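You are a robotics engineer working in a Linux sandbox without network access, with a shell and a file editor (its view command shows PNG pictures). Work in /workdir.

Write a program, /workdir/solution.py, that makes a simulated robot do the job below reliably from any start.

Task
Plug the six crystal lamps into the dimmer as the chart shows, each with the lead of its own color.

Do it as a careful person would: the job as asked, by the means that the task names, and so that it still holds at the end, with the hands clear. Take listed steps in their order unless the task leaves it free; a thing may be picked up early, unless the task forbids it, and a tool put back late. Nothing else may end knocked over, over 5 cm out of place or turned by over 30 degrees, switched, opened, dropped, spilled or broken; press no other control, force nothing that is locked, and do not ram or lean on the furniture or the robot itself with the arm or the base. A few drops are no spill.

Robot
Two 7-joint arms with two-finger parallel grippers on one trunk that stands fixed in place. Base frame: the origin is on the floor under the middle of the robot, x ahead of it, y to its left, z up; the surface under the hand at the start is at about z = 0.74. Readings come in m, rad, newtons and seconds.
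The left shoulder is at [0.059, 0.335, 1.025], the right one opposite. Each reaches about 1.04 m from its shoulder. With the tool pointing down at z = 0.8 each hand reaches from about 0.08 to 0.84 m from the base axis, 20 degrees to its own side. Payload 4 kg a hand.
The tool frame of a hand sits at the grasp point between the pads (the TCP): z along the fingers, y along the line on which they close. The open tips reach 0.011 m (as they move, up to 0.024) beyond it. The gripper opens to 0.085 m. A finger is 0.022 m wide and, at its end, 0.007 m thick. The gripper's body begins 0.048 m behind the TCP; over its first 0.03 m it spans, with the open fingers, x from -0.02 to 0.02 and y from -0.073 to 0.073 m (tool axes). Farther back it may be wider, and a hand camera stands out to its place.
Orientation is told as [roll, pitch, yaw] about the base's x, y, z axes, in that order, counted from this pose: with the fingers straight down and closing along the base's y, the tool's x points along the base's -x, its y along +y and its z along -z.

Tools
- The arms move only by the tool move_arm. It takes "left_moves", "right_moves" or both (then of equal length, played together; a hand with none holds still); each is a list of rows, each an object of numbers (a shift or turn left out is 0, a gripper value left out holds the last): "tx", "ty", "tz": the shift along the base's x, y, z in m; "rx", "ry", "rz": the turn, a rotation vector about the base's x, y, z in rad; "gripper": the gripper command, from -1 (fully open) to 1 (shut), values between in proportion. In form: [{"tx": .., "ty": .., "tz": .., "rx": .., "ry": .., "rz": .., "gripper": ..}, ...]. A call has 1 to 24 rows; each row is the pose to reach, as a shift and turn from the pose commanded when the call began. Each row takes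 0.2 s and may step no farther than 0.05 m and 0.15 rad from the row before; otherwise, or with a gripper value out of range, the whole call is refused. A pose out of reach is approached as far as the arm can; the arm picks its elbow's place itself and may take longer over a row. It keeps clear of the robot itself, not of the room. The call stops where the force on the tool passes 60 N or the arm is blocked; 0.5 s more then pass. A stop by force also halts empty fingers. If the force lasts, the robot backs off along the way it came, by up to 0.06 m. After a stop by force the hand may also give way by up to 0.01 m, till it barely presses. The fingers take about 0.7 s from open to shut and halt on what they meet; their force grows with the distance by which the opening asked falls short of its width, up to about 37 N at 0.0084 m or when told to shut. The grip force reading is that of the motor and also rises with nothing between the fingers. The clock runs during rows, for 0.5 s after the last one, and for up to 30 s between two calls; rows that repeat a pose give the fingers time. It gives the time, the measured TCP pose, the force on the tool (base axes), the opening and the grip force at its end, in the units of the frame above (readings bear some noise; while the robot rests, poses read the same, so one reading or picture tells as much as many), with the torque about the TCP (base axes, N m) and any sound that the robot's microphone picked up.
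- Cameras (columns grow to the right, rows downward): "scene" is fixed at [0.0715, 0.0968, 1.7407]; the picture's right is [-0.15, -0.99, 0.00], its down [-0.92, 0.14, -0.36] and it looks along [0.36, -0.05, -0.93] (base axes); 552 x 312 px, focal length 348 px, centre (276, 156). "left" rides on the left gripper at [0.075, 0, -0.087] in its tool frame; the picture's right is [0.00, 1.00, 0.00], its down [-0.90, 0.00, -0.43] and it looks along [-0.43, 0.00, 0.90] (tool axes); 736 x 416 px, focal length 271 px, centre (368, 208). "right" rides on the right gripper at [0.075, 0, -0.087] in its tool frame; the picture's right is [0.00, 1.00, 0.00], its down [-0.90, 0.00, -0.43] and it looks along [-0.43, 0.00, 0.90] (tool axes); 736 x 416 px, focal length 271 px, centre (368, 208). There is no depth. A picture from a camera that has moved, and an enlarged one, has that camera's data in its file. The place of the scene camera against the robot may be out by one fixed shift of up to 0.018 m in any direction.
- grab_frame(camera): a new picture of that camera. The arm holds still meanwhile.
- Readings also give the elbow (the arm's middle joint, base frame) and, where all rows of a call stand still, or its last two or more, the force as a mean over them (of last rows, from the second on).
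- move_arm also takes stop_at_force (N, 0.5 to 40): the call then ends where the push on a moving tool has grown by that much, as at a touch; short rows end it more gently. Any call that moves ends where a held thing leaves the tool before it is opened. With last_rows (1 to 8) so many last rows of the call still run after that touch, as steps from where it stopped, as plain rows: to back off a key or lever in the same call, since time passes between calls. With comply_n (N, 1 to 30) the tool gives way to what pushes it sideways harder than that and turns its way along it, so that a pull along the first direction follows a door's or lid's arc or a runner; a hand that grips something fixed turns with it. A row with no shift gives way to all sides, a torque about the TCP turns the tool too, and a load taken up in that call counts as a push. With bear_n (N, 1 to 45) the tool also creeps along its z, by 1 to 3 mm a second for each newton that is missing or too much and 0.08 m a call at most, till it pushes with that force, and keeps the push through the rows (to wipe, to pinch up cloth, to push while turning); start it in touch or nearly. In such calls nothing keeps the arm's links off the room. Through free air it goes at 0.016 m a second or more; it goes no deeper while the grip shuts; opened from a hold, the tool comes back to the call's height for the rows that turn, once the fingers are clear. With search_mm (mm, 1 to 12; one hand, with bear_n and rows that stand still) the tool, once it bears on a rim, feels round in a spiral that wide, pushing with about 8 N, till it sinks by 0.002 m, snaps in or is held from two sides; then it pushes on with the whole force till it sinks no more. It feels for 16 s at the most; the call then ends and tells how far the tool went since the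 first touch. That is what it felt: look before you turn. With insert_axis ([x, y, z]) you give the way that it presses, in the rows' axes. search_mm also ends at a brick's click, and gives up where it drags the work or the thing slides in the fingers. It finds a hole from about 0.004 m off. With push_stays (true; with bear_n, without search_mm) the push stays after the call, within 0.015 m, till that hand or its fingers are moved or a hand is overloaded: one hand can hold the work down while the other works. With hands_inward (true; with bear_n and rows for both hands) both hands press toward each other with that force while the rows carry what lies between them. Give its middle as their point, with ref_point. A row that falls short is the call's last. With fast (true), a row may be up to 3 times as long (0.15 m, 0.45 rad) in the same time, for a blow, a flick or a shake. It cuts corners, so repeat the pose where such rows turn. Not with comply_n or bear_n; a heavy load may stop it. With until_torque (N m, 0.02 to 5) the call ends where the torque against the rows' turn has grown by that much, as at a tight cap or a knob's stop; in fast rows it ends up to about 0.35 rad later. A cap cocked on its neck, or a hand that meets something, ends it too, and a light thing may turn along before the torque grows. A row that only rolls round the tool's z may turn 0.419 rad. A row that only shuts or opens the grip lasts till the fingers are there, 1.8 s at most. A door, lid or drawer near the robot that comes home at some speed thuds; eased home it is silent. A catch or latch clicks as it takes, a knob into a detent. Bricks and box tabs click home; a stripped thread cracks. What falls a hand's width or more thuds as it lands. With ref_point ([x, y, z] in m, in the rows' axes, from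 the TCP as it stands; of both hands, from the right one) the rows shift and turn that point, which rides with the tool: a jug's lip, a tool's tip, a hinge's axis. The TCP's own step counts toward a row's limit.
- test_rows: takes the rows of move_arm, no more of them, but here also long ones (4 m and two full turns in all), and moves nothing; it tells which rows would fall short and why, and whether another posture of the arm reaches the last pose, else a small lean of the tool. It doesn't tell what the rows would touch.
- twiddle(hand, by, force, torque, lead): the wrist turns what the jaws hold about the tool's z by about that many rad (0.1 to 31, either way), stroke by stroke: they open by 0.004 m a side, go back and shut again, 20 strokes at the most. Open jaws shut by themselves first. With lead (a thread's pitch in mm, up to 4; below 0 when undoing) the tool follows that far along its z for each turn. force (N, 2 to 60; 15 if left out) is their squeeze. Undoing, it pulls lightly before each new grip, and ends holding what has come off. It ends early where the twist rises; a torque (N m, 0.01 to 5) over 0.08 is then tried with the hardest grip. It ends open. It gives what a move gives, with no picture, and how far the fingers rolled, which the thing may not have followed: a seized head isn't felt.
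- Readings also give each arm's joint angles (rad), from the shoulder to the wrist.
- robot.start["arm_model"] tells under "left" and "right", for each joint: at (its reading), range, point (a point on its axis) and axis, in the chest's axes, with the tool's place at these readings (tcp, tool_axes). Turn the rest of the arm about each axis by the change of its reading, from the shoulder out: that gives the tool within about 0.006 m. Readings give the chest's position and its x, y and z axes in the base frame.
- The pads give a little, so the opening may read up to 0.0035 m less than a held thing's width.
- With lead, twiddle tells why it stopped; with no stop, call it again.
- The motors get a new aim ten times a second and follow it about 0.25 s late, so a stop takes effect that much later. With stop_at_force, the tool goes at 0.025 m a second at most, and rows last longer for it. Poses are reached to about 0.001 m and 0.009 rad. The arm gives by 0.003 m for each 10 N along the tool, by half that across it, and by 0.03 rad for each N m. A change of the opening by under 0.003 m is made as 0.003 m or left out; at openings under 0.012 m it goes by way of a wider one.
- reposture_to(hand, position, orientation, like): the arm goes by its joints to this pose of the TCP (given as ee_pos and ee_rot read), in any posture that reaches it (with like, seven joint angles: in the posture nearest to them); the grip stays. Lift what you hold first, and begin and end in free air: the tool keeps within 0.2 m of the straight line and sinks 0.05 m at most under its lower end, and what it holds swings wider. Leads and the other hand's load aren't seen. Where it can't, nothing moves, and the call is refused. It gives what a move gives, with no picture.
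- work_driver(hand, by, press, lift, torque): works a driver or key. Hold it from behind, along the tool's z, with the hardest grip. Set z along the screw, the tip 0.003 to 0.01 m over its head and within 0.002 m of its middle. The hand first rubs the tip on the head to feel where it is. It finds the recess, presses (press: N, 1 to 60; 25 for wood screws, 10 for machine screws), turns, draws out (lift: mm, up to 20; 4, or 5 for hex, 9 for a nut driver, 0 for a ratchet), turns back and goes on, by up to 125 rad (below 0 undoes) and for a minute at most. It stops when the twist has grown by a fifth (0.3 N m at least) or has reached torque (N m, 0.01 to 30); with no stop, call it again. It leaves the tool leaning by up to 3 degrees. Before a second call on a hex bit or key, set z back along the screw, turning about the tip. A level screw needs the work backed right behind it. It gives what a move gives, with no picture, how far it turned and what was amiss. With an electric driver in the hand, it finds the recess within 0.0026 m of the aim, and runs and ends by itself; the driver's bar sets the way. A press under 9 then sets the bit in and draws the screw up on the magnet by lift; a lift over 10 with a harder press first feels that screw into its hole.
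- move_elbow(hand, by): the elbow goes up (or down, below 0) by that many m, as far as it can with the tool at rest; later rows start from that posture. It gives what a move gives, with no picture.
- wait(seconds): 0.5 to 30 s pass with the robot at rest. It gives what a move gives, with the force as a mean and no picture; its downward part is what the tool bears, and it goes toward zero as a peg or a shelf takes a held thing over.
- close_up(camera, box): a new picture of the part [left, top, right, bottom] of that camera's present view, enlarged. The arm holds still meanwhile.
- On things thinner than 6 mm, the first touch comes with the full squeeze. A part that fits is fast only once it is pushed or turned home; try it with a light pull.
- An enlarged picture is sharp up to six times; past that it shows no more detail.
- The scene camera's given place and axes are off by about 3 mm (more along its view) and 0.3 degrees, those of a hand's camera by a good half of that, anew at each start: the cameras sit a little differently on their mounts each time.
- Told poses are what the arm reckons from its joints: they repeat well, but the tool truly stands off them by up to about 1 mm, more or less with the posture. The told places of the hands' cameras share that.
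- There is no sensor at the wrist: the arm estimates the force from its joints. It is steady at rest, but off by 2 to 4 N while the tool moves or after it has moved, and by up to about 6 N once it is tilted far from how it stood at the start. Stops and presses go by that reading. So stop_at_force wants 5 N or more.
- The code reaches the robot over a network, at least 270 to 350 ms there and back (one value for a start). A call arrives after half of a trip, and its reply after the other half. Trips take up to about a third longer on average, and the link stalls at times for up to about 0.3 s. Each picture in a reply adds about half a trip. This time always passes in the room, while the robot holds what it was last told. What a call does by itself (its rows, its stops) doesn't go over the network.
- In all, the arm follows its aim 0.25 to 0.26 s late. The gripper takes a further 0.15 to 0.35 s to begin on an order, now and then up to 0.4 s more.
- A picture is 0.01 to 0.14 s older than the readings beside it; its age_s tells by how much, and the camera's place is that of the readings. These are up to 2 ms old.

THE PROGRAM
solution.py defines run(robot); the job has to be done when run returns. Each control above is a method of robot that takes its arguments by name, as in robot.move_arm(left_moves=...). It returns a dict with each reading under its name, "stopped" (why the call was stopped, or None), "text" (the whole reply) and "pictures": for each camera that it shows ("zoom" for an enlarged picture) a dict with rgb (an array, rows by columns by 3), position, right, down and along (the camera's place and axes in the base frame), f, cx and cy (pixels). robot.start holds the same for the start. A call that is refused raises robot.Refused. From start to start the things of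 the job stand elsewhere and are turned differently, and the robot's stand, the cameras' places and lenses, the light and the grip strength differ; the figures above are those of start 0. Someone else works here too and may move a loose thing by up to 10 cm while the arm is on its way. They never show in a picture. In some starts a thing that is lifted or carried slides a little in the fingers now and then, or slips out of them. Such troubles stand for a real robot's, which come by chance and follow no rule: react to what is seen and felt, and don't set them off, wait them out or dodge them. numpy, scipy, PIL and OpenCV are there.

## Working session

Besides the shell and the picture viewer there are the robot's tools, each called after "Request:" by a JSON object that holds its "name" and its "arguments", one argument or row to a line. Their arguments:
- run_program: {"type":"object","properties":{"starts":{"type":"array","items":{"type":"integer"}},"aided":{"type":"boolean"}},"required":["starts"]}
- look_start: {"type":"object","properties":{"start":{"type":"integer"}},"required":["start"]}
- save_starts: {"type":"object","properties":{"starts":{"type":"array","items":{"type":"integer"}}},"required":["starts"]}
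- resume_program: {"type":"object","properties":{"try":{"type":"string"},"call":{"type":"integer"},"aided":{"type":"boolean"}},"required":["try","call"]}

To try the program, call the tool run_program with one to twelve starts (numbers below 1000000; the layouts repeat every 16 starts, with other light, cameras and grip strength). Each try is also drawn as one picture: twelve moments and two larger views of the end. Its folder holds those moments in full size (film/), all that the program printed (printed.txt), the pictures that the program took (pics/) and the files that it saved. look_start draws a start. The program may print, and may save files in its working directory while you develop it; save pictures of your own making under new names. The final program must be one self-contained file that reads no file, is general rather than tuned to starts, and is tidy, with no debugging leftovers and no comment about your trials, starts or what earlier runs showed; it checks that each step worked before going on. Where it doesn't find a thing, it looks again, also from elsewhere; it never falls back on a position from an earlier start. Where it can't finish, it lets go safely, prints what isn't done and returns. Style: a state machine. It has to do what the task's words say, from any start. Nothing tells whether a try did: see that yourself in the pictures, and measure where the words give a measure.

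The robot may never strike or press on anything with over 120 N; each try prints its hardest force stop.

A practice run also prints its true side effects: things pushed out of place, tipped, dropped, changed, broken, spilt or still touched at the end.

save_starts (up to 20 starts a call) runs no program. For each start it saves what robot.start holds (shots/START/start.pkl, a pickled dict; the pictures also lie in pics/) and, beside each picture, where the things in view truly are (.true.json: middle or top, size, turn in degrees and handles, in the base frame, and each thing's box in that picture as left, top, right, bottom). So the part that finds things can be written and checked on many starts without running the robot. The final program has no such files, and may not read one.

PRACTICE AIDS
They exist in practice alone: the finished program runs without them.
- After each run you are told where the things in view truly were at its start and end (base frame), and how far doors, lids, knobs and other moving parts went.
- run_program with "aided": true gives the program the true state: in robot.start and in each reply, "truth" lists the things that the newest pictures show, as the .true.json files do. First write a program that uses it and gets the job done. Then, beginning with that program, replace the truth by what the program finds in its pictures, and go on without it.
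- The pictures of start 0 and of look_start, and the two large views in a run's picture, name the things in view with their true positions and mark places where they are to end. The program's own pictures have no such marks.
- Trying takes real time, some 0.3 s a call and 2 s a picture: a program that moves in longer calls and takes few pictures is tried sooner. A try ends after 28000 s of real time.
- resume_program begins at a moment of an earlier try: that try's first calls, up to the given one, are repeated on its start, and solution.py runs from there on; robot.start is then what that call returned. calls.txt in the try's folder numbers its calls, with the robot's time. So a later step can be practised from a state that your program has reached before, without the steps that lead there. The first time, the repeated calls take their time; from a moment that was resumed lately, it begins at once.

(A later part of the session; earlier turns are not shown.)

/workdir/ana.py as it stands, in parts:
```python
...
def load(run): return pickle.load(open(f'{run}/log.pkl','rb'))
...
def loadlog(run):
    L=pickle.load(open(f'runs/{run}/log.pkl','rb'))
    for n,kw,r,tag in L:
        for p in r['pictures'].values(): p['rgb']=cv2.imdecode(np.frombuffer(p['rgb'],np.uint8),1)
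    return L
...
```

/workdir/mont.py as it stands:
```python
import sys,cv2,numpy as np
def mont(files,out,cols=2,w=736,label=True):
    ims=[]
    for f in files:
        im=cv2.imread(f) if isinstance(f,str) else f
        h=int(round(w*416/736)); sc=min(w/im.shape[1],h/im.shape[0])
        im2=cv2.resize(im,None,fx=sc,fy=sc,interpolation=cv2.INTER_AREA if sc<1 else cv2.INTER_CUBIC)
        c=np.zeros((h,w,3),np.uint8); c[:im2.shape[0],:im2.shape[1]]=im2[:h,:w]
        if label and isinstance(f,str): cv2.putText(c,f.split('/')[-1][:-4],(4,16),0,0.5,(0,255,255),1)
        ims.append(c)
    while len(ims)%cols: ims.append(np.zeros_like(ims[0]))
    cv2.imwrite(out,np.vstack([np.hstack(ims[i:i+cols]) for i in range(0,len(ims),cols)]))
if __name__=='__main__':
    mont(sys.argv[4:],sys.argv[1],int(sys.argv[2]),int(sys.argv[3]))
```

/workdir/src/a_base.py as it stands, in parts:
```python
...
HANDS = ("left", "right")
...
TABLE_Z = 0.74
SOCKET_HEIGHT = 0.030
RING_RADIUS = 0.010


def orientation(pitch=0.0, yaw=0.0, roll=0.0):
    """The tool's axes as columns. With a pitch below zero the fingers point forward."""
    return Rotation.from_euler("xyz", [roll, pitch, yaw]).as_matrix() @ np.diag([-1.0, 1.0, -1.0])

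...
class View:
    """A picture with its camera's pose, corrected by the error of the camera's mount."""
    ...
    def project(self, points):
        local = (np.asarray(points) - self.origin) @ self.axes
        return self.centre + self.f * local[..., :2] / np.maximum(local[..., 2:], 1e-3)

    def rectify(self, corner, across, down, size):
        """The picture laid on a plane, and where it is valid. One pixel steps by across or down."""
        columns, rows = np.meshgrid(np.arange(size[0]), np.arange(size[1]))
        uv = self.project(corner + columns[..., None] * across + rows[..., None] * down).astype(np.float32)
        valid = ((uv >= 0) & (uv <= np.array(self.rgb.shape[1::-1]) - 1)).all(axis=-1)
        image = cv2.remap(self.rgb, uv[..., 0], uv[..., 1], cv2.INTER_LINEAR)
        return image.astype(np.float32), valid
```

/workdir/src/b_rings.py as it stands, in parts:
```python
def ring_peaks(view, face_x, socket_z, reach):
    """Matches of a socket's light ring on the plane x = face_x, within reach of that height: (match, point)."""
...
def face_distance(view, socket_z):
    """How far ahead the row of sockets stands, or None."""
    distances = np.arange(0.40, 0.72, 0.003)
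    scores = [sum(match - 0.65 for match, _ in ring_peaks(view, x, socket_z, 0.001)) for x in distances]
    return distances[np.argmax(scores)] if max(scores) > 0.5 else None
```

Request:
{"name": "run_program", "arguments": {
  "starts": [1],
  "aided": true
}}

```text
start 1: the program ran to its end; ended at 56 s after 23 calls; force stops 0; side effects: none; picture: runs/010_start1/film.png
truly, at the start (base frame, m): yellow lead middle [0.332, 0.317, 0.743]; yellow plug middle [0.45, 0.308, 0.746], turned -111.0 degrees; yellow plug middle [0.425, 0.244, 0.746], turned -111.0 degrees; purple lead middle [0.286, 0.19, 0.743]; purple plug middle [0.403, 0.178, 0.746], turned -112.0 degrees; purple plug middle [0.377, 0.115, 0.746], turned -112.0 degrees; pink lead middle [0.265, -0.059, 0.744]; pink plug middle [0.383, -0.057, 0.746], turned -105.0 degrees; pink plug middle [0.363, -0.127, 0.747], turned -107.0 degrees; green lead middle [0.333, -0.134, 0.743]; green plug middle [0.446, -0.18, 0.746], turned -96.0 degrees; green plug middle [0.443, -0.111, 0.746], turned -104.0 degrees; white lead middle [0.295, -0.285, 0.743]; white plug middle [0.409, -0.315, 0.746], turned -88.0 degrees; white plug middle [0.407, -0.247, 0.746], turned -88.0 degrees; blue lead middle [0.302, -0.442, 0.743]
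truly, at the end (base frame, m): yellow lead middle [0.332, 0.317, 0.743]; yellow plug middle [0.45, 0.308, 0.746], turned -111.0 degrees; yellow plug middle [0.425, 0.244, 0.746], turned -111.0 degrees; purple lead middle [0.286, 0.19, 0.743]; purple plug middle [0.403, 0.178, 0.746], turned -112.0 degrees; purple plug middle [0.377, 0.115, 0.746], turned -112.0 degrees; pink lead middle [0.265, -0.059, 0.744]; pink plug middle [0.383, -0.057, 0.746], turned -105.0 degrees; pink plug middle [0.363, -0.127, 0.747], turned -107.0 degrees; green lead middle [0.333, -0.134, 0.743]; green plug middle [0.446, -0.18, 0.746], turned -96.0 degrees; green plug middle [0.443, -0.111, 0.746], turned -104.0 degrees; white lead middle [0.295, -0.285, 0.743]; white plug middle [0.409, -0.315, 0.746], turned -88.0 degrees; white plug middle [0.407, -0.247, 0.746], turned -88.0 degrees; blue lead middle [0.302, -0.442, 0.743]
r [ 0.5  -0.38  1.  ] [0. 0.] [-0.83  0.67 -1.27  1.54  0.65  1.41  2.66] [ 0.23 -0.53  1.36] 2.1 
rep [0.4502, 0.2503, 0.9999] [-0.002, -0.002, -0.005] [ 0.94  0.36  1.    1.74  2.82 -1.23  0.15] [0.16 0.21 1.42] 13.2 []
l [0.45 0.2  0.98] [0.25 0.  ] [ 0.81  0.59  0.9   1.5   2.71 -1.53  0.13] [0.23 0.16 1.37] 14.4 
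l [0.45 0.31 0.82] [-0.2 -0.4] [ 0.32  0.48  0.44  2.21  2.36 -0.42  1.17] [0.25 0.27 1.4 ] 16.6 
l [0.45 0.31 0.79] [-0.2 -0.4] [ 0.21  0.55  0.31  2.23  2.23 -0.31  1.3 ] [0.28 0.29 1.38] 17.6 
l [0.42 0.2  0.84] [-0.2  0. ] [ 1.17  0.58  1.06  2.23  2.22 -0.58  0.54] [0.16 0.12 1.37] 19.3 
l [0.46 0.2  0.8 ] [-0.2 -0. ] [ 0.99  0.7   0.9   2.14  2.08 -0.56  0.66] [0.22 0.1  1.34] 20.6 
l [0.45 0.2  0.98] [0.25 0.  ] [ 0.9   0.65  1.08  1.51  2.62 -1.58  0.23] [0.23 0.13 1.36] 22.5 
l [0.37 0.33 0.82] [-0.1  0.5] [ 0.83  0.57  1.09  2.37  2.2  -0.59  0.48] [0.22 0.16 1.38] 24.4 
l [0.37 0.33 0.79] [-0.1  0.5] [ 0.72  0.63  0.93  2.4   2.02 -0.51  0.63] [0.25 0.17 1.36] 25.5 
l [ 0.42 -0.1   0.84] [-0.2 -0. ] [ 1.52  0.93  1.05  1.55  2.35 -0.98 -0.33] [ 0.08 -0.01  1.27] 29.1 
l [ 0.46 -0.1   0.8 ] [-0.2 -0. ] [ 1.41  1.02  0.99  1.48  2.3  -0.94 -0.28] [ 0.13 -0.03  1.24] 31.1 
l [0.45 0.2  0.98] [ 0.25 -0.  ] [ 0.88  0.63  1.04  1.51  2.64 -1.56  0.21] [0.23 0.14 1.36] 33.6 
l [0.41 0.4  0.82] [-0.2 -0.6] [-0.16  0.44  0.23  2.26  2.47 -0.42  1.58] [0.24 0.36 1.4 ] 36.0 
l [0.41 0.4  0.79] [-0.2 -0.6] [-0.24  0.52  0.12  2.28  2.36 -0.31  1.69] [0.26 0.39 1.39] 37.0 
l [0.45 0.3  0.82] [-0.2  0. ] [ 0.64  0.53  0.74  2.22  2.25 -0.45  0.8 ] [0.24 0.21 1.38] 38.9 
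l [0.44 0.   1.22] [-0.6  0. ] [ 1.94  0.6   1.8   1.3   2.71 -1.35 -0.32] [-0.02  0.1   1.37] 42.2 
l [0.42 0.06 0.95] [-0.6  0. ] [ 1.97  0.63  1.48  2.14  2.53 -0.47 -0.2 ] [-0.03  0.09  1.36] 44.6 
l [0.4  0.07 0.84] [-0.4  0.5] [ 1.64  0.78  1.09  2.02  2.61 -0.61 -0.82] [0.05 0.03 1.32] 47.2 
l [0.42 0.13 0.85] [-0.3 -0.5] [ 0.74  0.39  0.29  2.22  2.72 -0.27  0.41] [0.18 0.23 1.41] 49.6 
l [0.5  0.33 1.  ] [-0.  0.] [ 0.46  0.39  0.66  1.6   2.89 -1.24  0.25] [0.21 0.26 1.41] 51.6 
rep [0.4498, 0.3301, 0.85] [-0.004, -0.199, -0.002] [ 0.7   0.51  0.96  2.2   2.27 -0.6   0.89] [0.23 0.2  1.39] 54.5 []
rep [0.4506, 0.3302, 0.8505] [-0.002, -0.197, 0.0] [ 0.83  0.62  1.19  2.2   2.11 -0.75  1.04] [0.24 0.15 1.36] 56.1 []
```

```bash
cd /workdir; cat $(ls -d runs/*_start1 | tail -1)/printed.txt | head -8
```

```text
r [ 0.5  -0.38  1.  ] [0. 0.] [-0.83  0.67 -1.27  1.54  0.65  1.41  2.66] [ 0.23 -0.53  1.36] 2.1 
rep [0.4502, 0.2503, 0.9999] [-0.002, -0.002, -0.005] [ 0.94  0.36  1.    1.74  2.82 -1.23  0.15] [0.16 0.21 1.42] 13.2 []
l [0.45 0.2  0.98] [0.25 0.  ] [ 0.81  0.59  0.9   1.5   2.71 -1.53  0.13] [0.23 0.16 1.37] 14.4 
l [0.45 0.31 0.82] [-0.2 -0.4] [ 0.32  0.48  0.44  2.21  2.36 -0.42  1.17] [0.25 0.27 1.4 ] 16.6 
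l [0.45 0.31 0.79] [-0.2 -0.4] [ 0.21  0.55  0.31  2.23  2.23 -0.31  1.3 ] [0.28 0.29 1.38] 17.6 
l [0.42 0.2  0.84] [-0.2  0. ] [ 1.17  0.58  1.06  2.23  2.22 -0.58  0.54] [0.16 0.12 1.37] 19.3 
l [0.46 0.2  0.8 ] [-0.2 -0. ] [ 0.99  0.7   0.9   2.14  2.08 -0.56  0.66] [0.22 0.1  1.34] 20.6 
l [0.45 0.2  0.98] [0.25 0.  ] [ 0.9   0.65  1.08  1.51  2.62 -1.58  0.23] [0.23 0.13 1.36] 22.5 
```

```bash
cd /workdir
python3 -c "
from ana import *
from mont import mont
ims=[]
for s in (16,1,2,3,20,6):
    for n,kw,r,tag in loadlog(f'009_start{s}'):
        if tag and (tag[1]=='chart' or (tag[1]=='chartfull' and s in (16,1,20))): ims.append(list(r['pictures'].values())[0]['rgb'][:,:,::-1])
mont(ims,'v/m.png',3,520)
"
```

```text
(no output)
```

View /workdir/v/m.png

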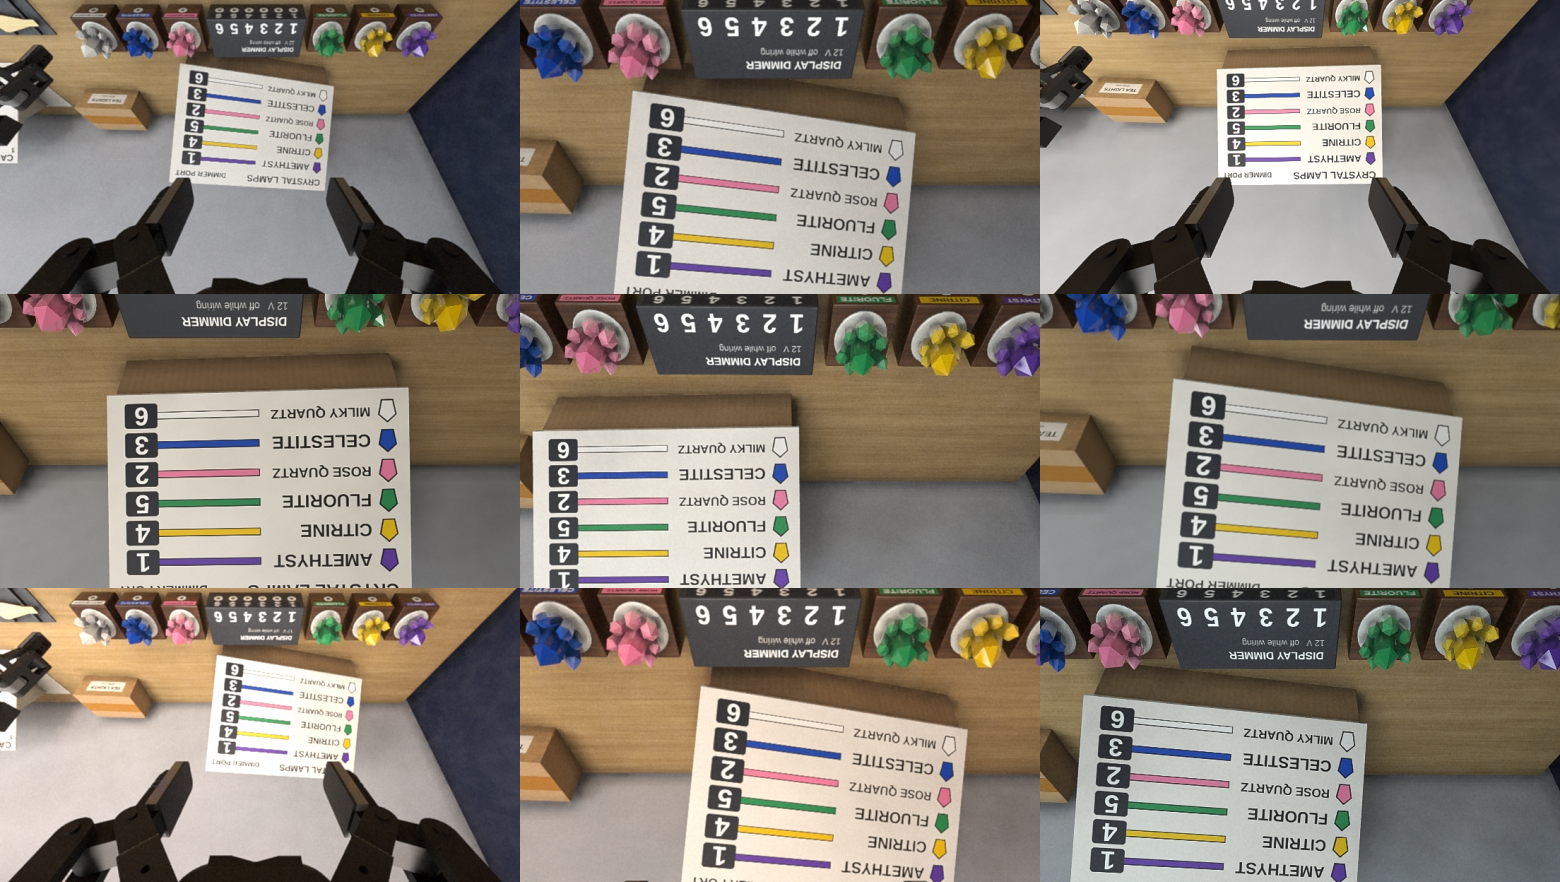

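```bash
cd /workdir; cat >> src/a_base.py <<'EOF'

    def ground(self, height, corner, size, step):
        """The picture laid on a level plane: rows run along x and columns along y."""
        return self.rectify(np.array([corner[0], corner[1], height]), Y * step, X * step, size)

    def clear_of_fingers(self, points):
        """Which points lie in the picture, and in that part of it which the fingers never cover."""
        uv = self.project(points)
        inside = ((uv >= 0) & (uv <= np.array(self.rgb.shape[1::-1]) - 1)).all(axis=-1)
        return inside & (uv[..., 1] - self.centre[1] < 0.07 * self.f)
EOF
cat > src/c_survey.py <<'EOF'


def ring_pixel(view, point):
    """Where the middle of the ring near that point lies in the picture, from its outer edge; None if it is covered."""
    blue = view.rgb[..., 2].astype(np.float32)
    angles = np.linspace(0, 2 * np.pi, 48, endpoint=False)
    radii = np.arange(0.0065, 0.0135, 0.0001)
    spokes = np.outer(np.cos(angles), Y) + np.outer(np.sin(angles), Z)
    basis = np.column_stack([np.ones_like(angles), spokes[:, 1:]])
    for _ in range(3):
        uv = view.project(point + radii[None, :, None] * spokes[:, None])
        profile = map_coordinates(blue, [uv[..., 1], uv[..., 0]], order=1, mode="nearest")
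        fall = -np.gradient(cv2.GaussianBlur(profile, (15, 1), 3), axis=1)
        weight = np.clip(fall - 0.5 * fall.max(axis=1, keepdims=True), 1e-9, None)
        edge = weight @ radii / weight.sum(axis=1)
        circle = np.linalg.lstsq(basis, edge, rcond=None)[0]
        point = point + circle[1] * Y + circle[2] * Z
    return view.project(point) if np.std(edge - basis @ circle) < 0.0004 else None


def locate_sockets(pictures, face_x):
    """From pictures of the row, given as (hand, picture): its sockets from left to right, and the mounts' errors."""
    socket_z = TABLE_Z + SOCKET_HEIGHT
    sightings = []
    for hand, picture in pictures:
        view = View(picture)
        for match, point in ring_peaks(view, face_x, socket_z, 0.012):
            pixel = ring_pixel(view, point) if match > 0.85 else None
            if pixel is not None:
                sightings.append((point[1], hand, picture, pixel))
    sightings.sort(key=lambda sighting: -sighting[0])
    groups = []
    for sighting in sightings:
        if not groups or groups[-1][-1][0] - sighting[0] > 0.010:
            groups.append([])
        groups[-1].append(sighting)
    groups = [group for group in groups if len(group) >= 3]
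    if len(groups) != 2 * len(COLOURS):
        return None

    def unpack(values):
        x, slant, z = values[12:15]
        return np.array([[x + slant * y, y, z] for y in values[15:]]), dict(zip(HANDS, values[:12].reshape(2, 6)))

    def misses(values):
        sockets, mounts = unpack(values)
        pixels = [View(picture, mounts[hand]).project(socket) - pixel
                  for socket, group in zip(sockets, groups) for _, hand, picture, pixel in group]
        return np.concatenate([np.ravel(pixels), values[:12] * 80])

    guess = np.concatenate([np.zeros(12), [face_x, 0, socket_z], [np.median([s[0] for s in g]) for g in groups]])
    fit = least_squares(misses, guess, x_scale=0.001, loss="soft_l1", f_scale=0.4)
    return unpack(fit.x) if np.median(np.abs(fit.fun)) < 0.6 else None


def split_row(sockets):
    """The dimmer's ports are the closest run of sockets. The others belong to the lamps."""
    count = len(COLOURS)
    first = min(range(count + 1), key=lambda i: sockets[i, 1] - sockets[i + count - 1, 1])
    return sockets[first:first + count], np.concatenate([sockets[:first], sockets[first + count:]])


def tint(rgb):
    """Colours, given as parts of white, as two log ratios of hue and a lightly weighted brightness."""
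    red, green, blue = np.moveaxis(np.log(np.asarray(rgb) + 0.08), -1, 0)
    return np.stack([red - green, blue - green, 0.2 * (red + green + blue)], axis=-1)


def pair_up(cost, margin):
    """The cheapest pairing of rows with columns, or None unless every other is dearer by the margin."""
    rows, columns = linear_sum_assignment(cost)
    for row, column in zip(rows, columns):
        barred = cost.copy()
        barred[row, column] = 1e6
        if barred[linear_sum_assignment(barred)].sum() < cost[rows, columns].sum() + margin:
            return None
    return columns


def name_colours(samples):
    """The names of six sampled colours, each name used once; None if that isn't clear."""
    cost = np.linalg.norm(tint(samples)[:, None] - tint(PALETTE)[None], axis=-1)
    order = pair_up(cost, 0.2)
    return None if order is None else [COLOURS[i] for i in order]


def lamp_colours(views, lamps):
    """Each lamp's colour, from the label above its socket against the socket's light ring."""
    samples = []
    for socket in lamps:
        seen = []
        for view in views:
            if view.clear_of_fingers(socket + np.array([[0, -0.03, 0.026], [0, 0.03, 0.026], [0, 0, -0.01]])).all():
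                label, _ = view.rectify(socket + [0, -0.03, 0.0135], Y * 0.001, Z * 0.001, (61, 12))
                ring, _ = view.rectify(socket + [0, -0.002, 0.006], Y * 0.001, Z * 0.001, (5, 3))
                seen.append(np.median(label, axis=(0, 1)) / np.maximum(np.median(ring, axis=(0, 1)), 1))
        if not seen:
            return None
        samples.append(np.median(seen, axis=0))
    return name_colours(samples)


def glyph(patch):
    """The light digit in an upright grey patch, brought to a standard place, size and slant; None if there is none."""
    low, high = np.percentile(patch, [15, 97])
    level = np.clip((patch - low) / max(high - low, 1.0), 0, 1)
    count, labels, stats, _ = cv2.connectedComponentsWithStats((level > 0.5).astype(np.uint8))
    if count < 2:
        return None
    largest = labels == 1 + np.argmax(stats[1:, cv2.CC_STAT_AREA])
    level = (level * cv2.dilate(largest.astype(np.uint8), np.ones((5, 5), np.uint8))).astype(np.float32)
    moments = cv2.moments(level)
    middle = np.array([moments["m10"], moments["m01"]]) / moments["m00"]
    spread = np.array([[moments["mu20"], moments["mu11"]], [moments["mu11"], moments["mu02"]]]) / moments["m00"]
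    scale = np.linalg.cholesky(spread[::-1, ::-1] + 0.1 * np.eye(2))[::-1, ::-1] / 7
    shape = cv2.warpAffine(level, np.column_stack([scale, middle - scale @ [16, 16]]), (33, 33),
                           flags=cv2.INTER_LINEAR | cv2.WARP_INVERSE_MAP)
    shape = cv2.GaussianBlur(shape, (0, 0), 1.2).ravel()
    return (shape - shape.mean()) / np.linalg.norm(shape - shape.mean())


def port_digits(view, ports):
    """The digit that is printed above each port."""
    step = 0.0004
    return [glyph(view.rectify(port + [0, 0.013, 0.029], -Y * step, -Z * step, (65, 46))[0].mean(axis=2))
            for port in ports]


def chart_badges(rgb):
    """The chart's column of dark number badges, each as its middle and its half sides (right and down)."""
    bright = cv2.GaussianBlur(rgb.max(axis=2), (0, 0), 0.6)
    for part in (0.5, 0.42, 0.58, 0.35):
        dark = (bright < part * np.percentile(bright, 95)).astype(np.uint8)
        dark = cv2.morphologyEx(dark, cv2.MORPH_OPEN, np.ones((2, 2), np.uint8))
        outlines, family = cv2.findContours(dark, cv2.RETR_CCOMP, cv2.CHAIN_APPROX_NONE)
        badges = []
        for outline, (_, _, child, parent) in zip(outlines, family[0] if outlines else []):
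            area = cv2.contourArea(outline)
            if parent >= 0 or child < 0 or not 200 < area < 12000:
                continue
            corners = cv2.boxPoints(cv2.minAreaRect(outline))
            right, down = sorted(np.diff(corners[:3], axis=0) / 2, key=lambda half: -abs(half[0]))
            wide, high = np.linalg.norm(right), np.linalg.norm(down)
            if area > 3.2 * wide * high and 1.0 < wide / high < 2.0:
                badges.append((corners.mean(axis=0), right * np.sign(right[0]), down * np.sign(down[1])))
        if len(badges) == len(COLOURS):
            return badges
    return []


def read_chart(view, digits):
    """For each colour, the index of the port whose digit the chart shows beside that colour's bar; or None."""
    upright = np.ascontiguousarray(view.rgb[::-1, ::-1])
    badges = chart_badges(upright)
    if not badges or any(digit is None for digit in digits):
        return None

    def patch(badge, across, down):
        middle, right, below = badge
        grid = (middle + across[None, :, None] * right + down[:, None, None] * below).astype(np.float32)
        return cv2.remap(upright, grid[..., 0], grid[..., 1], cv2.INTER_LINEAR).astype(np.float32)

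    shown, bars = [], []
    for badge in badges:
        shown.append(glyph(patch(badge, np.linspace(-0.7, 0.7, 52), np.linspace(-0.85, 0.85, 48)).mean(axis=2)))
        beside = patch(badge, np.linspace(-3.0, -1.4, 12), np.linspace(-0.9, 0.9, 30)).reshape(-1, 3)
        beside /= np.maximum(np.percentile(beside, 75, axis=0), 1)
        bars.append(np.median(beside[np.argsort(np.ptp(beside, axis=1))[-50:]], axis=0))
    if any(digit is None for digit in shown):
        return None
    colours, ports = name_colours(bars), pair_up(1 - np.array(shown) @ np.array(digits).T, 0.08)
    return None if colours is None or ports is None else dict(zip(colours, ports))
EOF
python3 - <<'EOF'
s=open('/workdir/src/a_base.py').read()
s=s.replace('RING_RADIUS = 0.010\n','''RING_RADIUS = 0.010

COLOURS = ("purple", "yellow", "green", "pink", "blue", "white")
PALETTE = np.array([[0.42, 0.25, 0.68], [0.95, 0.75, 0.12], [0.22, 0.62, 0.38],
                    [0.98, 0.52, 0.68], [0.15, 0.28, 0.75], [1.0, 1.0, 1.0]])
''')
open('/workdir/src/a_base.py','w').write(s)
EOF
cat > t_survey.py <<'EOF'
import glob,time
exec(''.join(open(f).read() for f in sorted(glob.glob('src/[abc]_*.py'))))
from ana import loadlog
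np.set_printoptions(precision=4,suppress=True,linewidth=200)
_pu=pair_up
def pair_up(cost,margin):
    r,c=linear_sum_assignment(cost); m=[]
    for a,b in zip(r,c):
        k=cost.copy();k[a,b]=1e6;m.append(k[linear_sum_assignment(k)].sum()-cost[r,c].sum())
    print('   margin %.2f worst %.2f'%(min(m),cost[r,c].max()),end=''); return _pu(cost,margin)
_nc=name_colours; S=[]
def name_colours(s):
    n=_nc(s)
    if n: S.append([s[n.index(c)] for c in COLOURS])
    return n
for s in (16,1,2,3,20,5,6,7):
    L=[(tag,list(r['pictures'].values())[0]) for n,kw,r,tag in loadlog(f'009_start{s}') if tag]
    P=[(t[0],p) for t,p in L if t[1] in('first','survey')]
    t=time.time(); F=face_distance(View(P[0][1]),0.77); so,mo=locate_sockets(P,F)
    ports,lamps=split_row(so)
    print(s,so[0],so[-1],ports.mean(0),np.round(mo['left']*1000,1),np.round(mo['right']*1000,1),round(time.time()-t,1))
    V=[View(p,mo[h]) for h,p in P]
    print(lamp_colours(V,lamps))
    dg=port_digits(V[0],ports)
    for t,p in L:
        if t[1].startswith('chart'): print(t[1],{k:int(v)+1 for k,v in (read_chart(View(p),dg) or {}).items()})
    import pickle; pickle.dump((so,mo),open(f'runs/009_start{s}/cal.pkl','wb'))
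print(np.median(S[0::3],0),np.median(S[2::3],0))
EOF
python3 t_survey.py
```

```text
Traceback (most recent call last):
  File "/workdir/t_survey.py", line 19, in <module>
    t=time.time(); F=face_distance(View(P[0][1]),0.77); so,mo=locate_sockets(P,F)
                                                        ^^^^^
TypeError: cannot unpack non-iterable NoneType object
```

```bash
cd /workdir; cat > t.py <<'EOF'
import glob,time
exec(''.join(open(f).read() for f in sorted(glob.glob('src/[abc]_*.py'))))
from ana import loadlog
for s in (16,):
    L=[(tag,list(r['pictures'].values())[0]) for n,kw,r,tag in loadlog(f'009_start{s}') if tag]
    P=[(t[0],p) for t,p in L if t[1] in('first','survey')]
    F=face_distance(View(P[0][1]),0.77); print(F)
    for h,p in P:
        v=View(p); print(h,[(round(float(m),2),round(float(q[1]),3),ring_pixel(v,q) is not None) for m,q in sorted(ring_peaks(v,F,0.77,0.012),key=lambda a:a[1][1])])
EOF
python3 t.py
```

```text
0.5440000000000002
left [(0.98, -0.271, True), (0.99, -0.172, True), (0.99, -0.09, True), (0.99, -0.058, True), (0.98, -0.025, True), (0.98, 0.007, True), (0.98, 0.04, True), (0.98, 0.073, True), (0.98, 0.154, True), (0.98, 0.254, True), (0.98, 0.354, True)]
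left [(0.98, -0.27, True), (0.99, -0.172, True), (0.97, -0.058, True), (0.98, -0.026, True), (0.98, 0.007, True), (0.98, 0.04, True), (0.98, 0.154, True), (0.97, 0.253, True)]
left [(0.96, -0.09, True), (0.96, -0.058, True), (0.97, -0.026, True), (0.98, 0.007, True), (0.94, 0.04, True), (0.98, 0.073, True), (0.99, 0.154, True)]
left [(0.74, -0.17, False), (0.98, 0.01, True), (0.98, 0.042, True), (0.98, 0.074, True), (0.98, 0.156, True), (0.98, 0.254, True)]
left [(0.97, 0.01, True), (0.98, 0.042, True), (0.98, 0.075, True), (0.98, 0.255, True), (0.98, 0.354, True)]
left [(0.97, -0.055, True), (0.97, -0.023, True), (0.98, 0.01, True), (0.97, 0.155, True), (0.98, 0.353, True)]
right [(0.98, -0.369, True), (0.98, -0.27, True), (0.98, -0.171, True), (0.98, -0.09, True), (0.98, -0.057, True), (0.98, -0.025, True), (0.99, 0.008, True), (0.99, 0.041, True), (0.99, 0.074, True), (0.98, 0.155, True), (0.98, 0.254, True)]
right [(0.97, -0.27, True), (0.97, -0.171, True), (0.97, -0.09, True), (0.96, -0.057, True), (0.96, -0.025, True), (0.97, 0.008, True), (0.96, 0.073, True), (0.98, 0.154, True)]
right [(0.98, -0.269, True), (0.97, -0.171, True), (0.9, -0.09, False), (0.96, -0.058, True), (0.95, -0.026, True), (0.94, 0.007, True)]
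right [(0.96, -0.273, True), (0.98, -0.174, True), (0.98, -0.093, True), (0.98, -0.061, True)]
right [(0.97, -0.274, True), (0.97, -0.175, True), (0.97, -0.094, True), (0.96, -0.062, True)]
right [(0.97, -0.37, True), (0.97, -0.272, True), (0.97, -0.174, True), (0.77, -0.093, False), (0.97, -0.061, True), (0.96, -0.028, True)]
```

```bash
cd /workdir; sed -i 's/if len(group) >= 3/if len(group) >= 2/' src/c_survey.py; sed -i 's/so,mo=locate_sockets(P,F)/res=locate_sockets(P,F)\n    if res is None: print(s,"FAIL"); continue\n    so,mo=res/' t_survey.py; python3 t_survey.py
```

```text
16 [0.5459 0.3544 0.7704] [ 0.5476 -0.375   0.7704] [ 0.5467 -0.0098  0.7704] [-0.8  0.3 -0.1 -2.5  0.7 -0.3] [-2.2  0.5 -0.7 -1.2 -0.3 -3.1] 1.4
   margin 0.30 worst 0.73['purple', 'yellow', 'green', 'pink', 'blue', 'white']
chartfull {}
   margin 0.95 worst 0.29   margin 0.03 worst 0.53chart {}
1 FAIL
2 [0.547  0.3036 0.7695] [ 0.5466 -0.4255  0.7695] [ 0.5468 -0.0608  0.7695] [-0.9  0.9 -2.3  2.2  3.9  0.7] [-0.4 -0.1  0.8  0.8  0.8  1. ] 1.1
   margin 0.40 worst 0.65['purple', 'yellow', 'green', 'pink', 'blue', 'white']
chartfull {}
chart {}
3 [0.4976 0.404  0.7697] [ 0.4974 -0.3259  0.7697] [0.4975 0.0391 0.7697] [-1.  -0.2 -1.5  1.7  0.4 -0.8] [-3.7  3.4 -2.6  0.   0.6  2.3] 1.3
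None
chartfull {}
   margin 0.95 worst 0.30   margin 0.00 worst 0.36chart {}
20 [0.546 0.354 0.768] [ 0.5467 -0.3755  0.768 ] [ 0.5463 -0.0103  0.768 ] [ 0.7  1.6 -0.1 -0.   0.6 -2.1] [ 0.9 -0.4  1.5 -0.9 -3.1 -0.3] 1.4
   margin 0.29 worst 0.68['purple', 'yellow', 'green', 'pink', 'blue', 'white']
chartfull {}
   margin 0.95 worst 0.23   margin 0.00 worst 0.37chart {}
5 FAIL
6 [0.547  0.3048 0.7699] [ 0.5471 -0.4255  0.7699] [ 0.5471 -0.0605  0.7699] [-1.6  0.2 -1.3 -0.3 -1.   2.4] [-0.5 -0.4  0.5 -1.8 -1.8  0.6] 1.2
   margin 0.29 worst 0.70['purple', 'yellow', 'green', 'pink', 'blue', 'white']
   margin 0.69 worst 0.68   margin 0.01 worst 0.45chartfull {}
   margin 0.92 worst 0.35   margin 0.02 worst 0.48chart {}
7 [0.5458 0.3537 0.7692] [ 0.5468 -0.3757  0.7692] [ 0.5463 -0.0104  0.7692] [-0.3 -0.1  3.3  0.5  1.4  1.7] [-0.1  0.1  0.1  2.5  0.  -2.7] 1.1
   margin 0.32 worst 0.67['purple', 'yellow', 'green', 'pink', 'blue', 'white']
chartfull {}
chart {}
[[0.635  0.5515 0.8444]
 [0.853  0.7051 0.1206]
 [0.5557 0.7776 0.6358]
 [0.8847 0.5175 0.6373]
 [0.5165 0.5972 0.8869]
 [0.934  0.9382 0.9465]] [[0.4745 0.3443 0.7548]
 [0.9927 0.8423 0.1932]
 [0.2673 0.6394 0.4216]
 [0.9899 0.5771 0.7462]
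 [0.199  0.36   0.8048]
 [1.0102 1.0262 1.0369]]
```

```bash
cd /workdir; cat > t.py <<'EOF'
import glob,time,pickle
exec(''.join(open(f).read() for f in sorted(glob.glob('src/[abc]_*.py'))))
from ana import loadlog
_g=glyph; G=[]
def glyph(p):
    g=_g(p); G.append(np.hstack([cv2.resize(p,(60,60)),cv2.resize((g.reshape(33,33)-g.min())/np.ptp(g)*255,(60,60))])); return g
rows=[]
for s in (1,5,16,2,3,7):
    L=[(tag,list(r['pictures'].values())[0]) for n,kw,r,tag in loadlog(f'009_start{s}') if tag]
    P=[(t[0],p) for t,p in L if t[1] in('first','survey')]
    if s in (1,5):
        F=face_distance(View(P[0][1]),0.77); print(F)
        print(sorted(round(float(q[1]),3) for h,p in P for m,q in ring_peaks(View(p),F,0.77,0.012) if m>0.85)); continue
    so,mo=pickle.load(open(f'runs/009_start{s}/cal.pkl','rb')); ports,lamps=split_row(so)
    G.clear(); dg=port_digits(View(P[0][1],mo['left']),ports); rows.append(np.hstack(G)); G.clear()
    p=[p for t,p in L if t[1]=='chart'][0]; read_chart(View(p),dg)
    if len(G)==6: rows.append(np.hstack(G))
    else:
        rgb=p['rgb'][::-1,::-1]; b=rgb.max(2); rows.append(cv2.resize((b<0.5*np.percentile(b,95))*255.,(720,400)))
cv2.imwrite('v/m.png',np.vstack(rows))
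EOF
python3 t.py
```

```text
0.4960000000000001
[-0.423, -0.423, -0.415, -0.324, -0.324, -0.322, -0.322, -0.224, -0.224, -0.224, -0.224, -0.223, -0.223, -0.223, -0.223, -0.219, -0.142, -0.142, -0.142, -0.142, -0.142, -0.141, -0.109, -0.109, -0.109, -0.109, -0.108, -0.108, -0.076, -0.076, -0.076, -0.076, -0.075, -0.075, -0.075, -0.075, -0.075, -0.043, -0.043, -0.043, -0.042, -0.042, -0.042, -0.042, -0.042, -0.041, -0.01, -0.01, -0.01, -0.01, -0.01, -0.009, -0.009, -0.009, -0.008, -0.007, 0.022, 0.022, 0.023, 0.024, 0.024, 0.024, 0.025, 0.025, 0.026, 0.105, 0.106, 0.106, 0.106, 0.106, 0.107, 0.107, 0.108, 0.206, 0.206, 0.206, 0.206, 0.207, 0.207, 0.208, 0.209, 0.306, 0.308]
0.5470000000000002
[-0.378, -0.279, -0.278, -0.278, -0.277, -0.277, -0.275, -0.274, -0.274, -0.178, -0.177, -0.177, -0.176, -0.176, -0.174, -0.174, -0.174, -0.094, -0.094, -0.094, -0.093, -0.092, -0.091, -0.09, -0.062, -0.061, -0.061, -0.06, -0.059, -0.058, -0.058, -0.058, -0.058, -0.028, -0.028, -0.027, -0.026, -0.026, -0.026, -0.026, -0.025, 0.004, 0.005, 0.005, 0.005, 0.006, 0.006, 0.007, 0.008, 0.009, 0.038, 0.038, 0.038, 0.038, 0.039, 0.041, 0.07, 0.071, 0.071, 0.071, 0.074, 0.074, 0.154, 0.154, 0.154, 0.154, 0.156, 0.158, 0.158, 0.254, 0.255, 0.256, 0.257, 0.259, 0.355, 0.356, 0.356][ WARN:0@2.955] global loadsave.cpp:1063 imwrite_ Unsupported depth image for selected encoder is fallbacked to CV_8U.
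```

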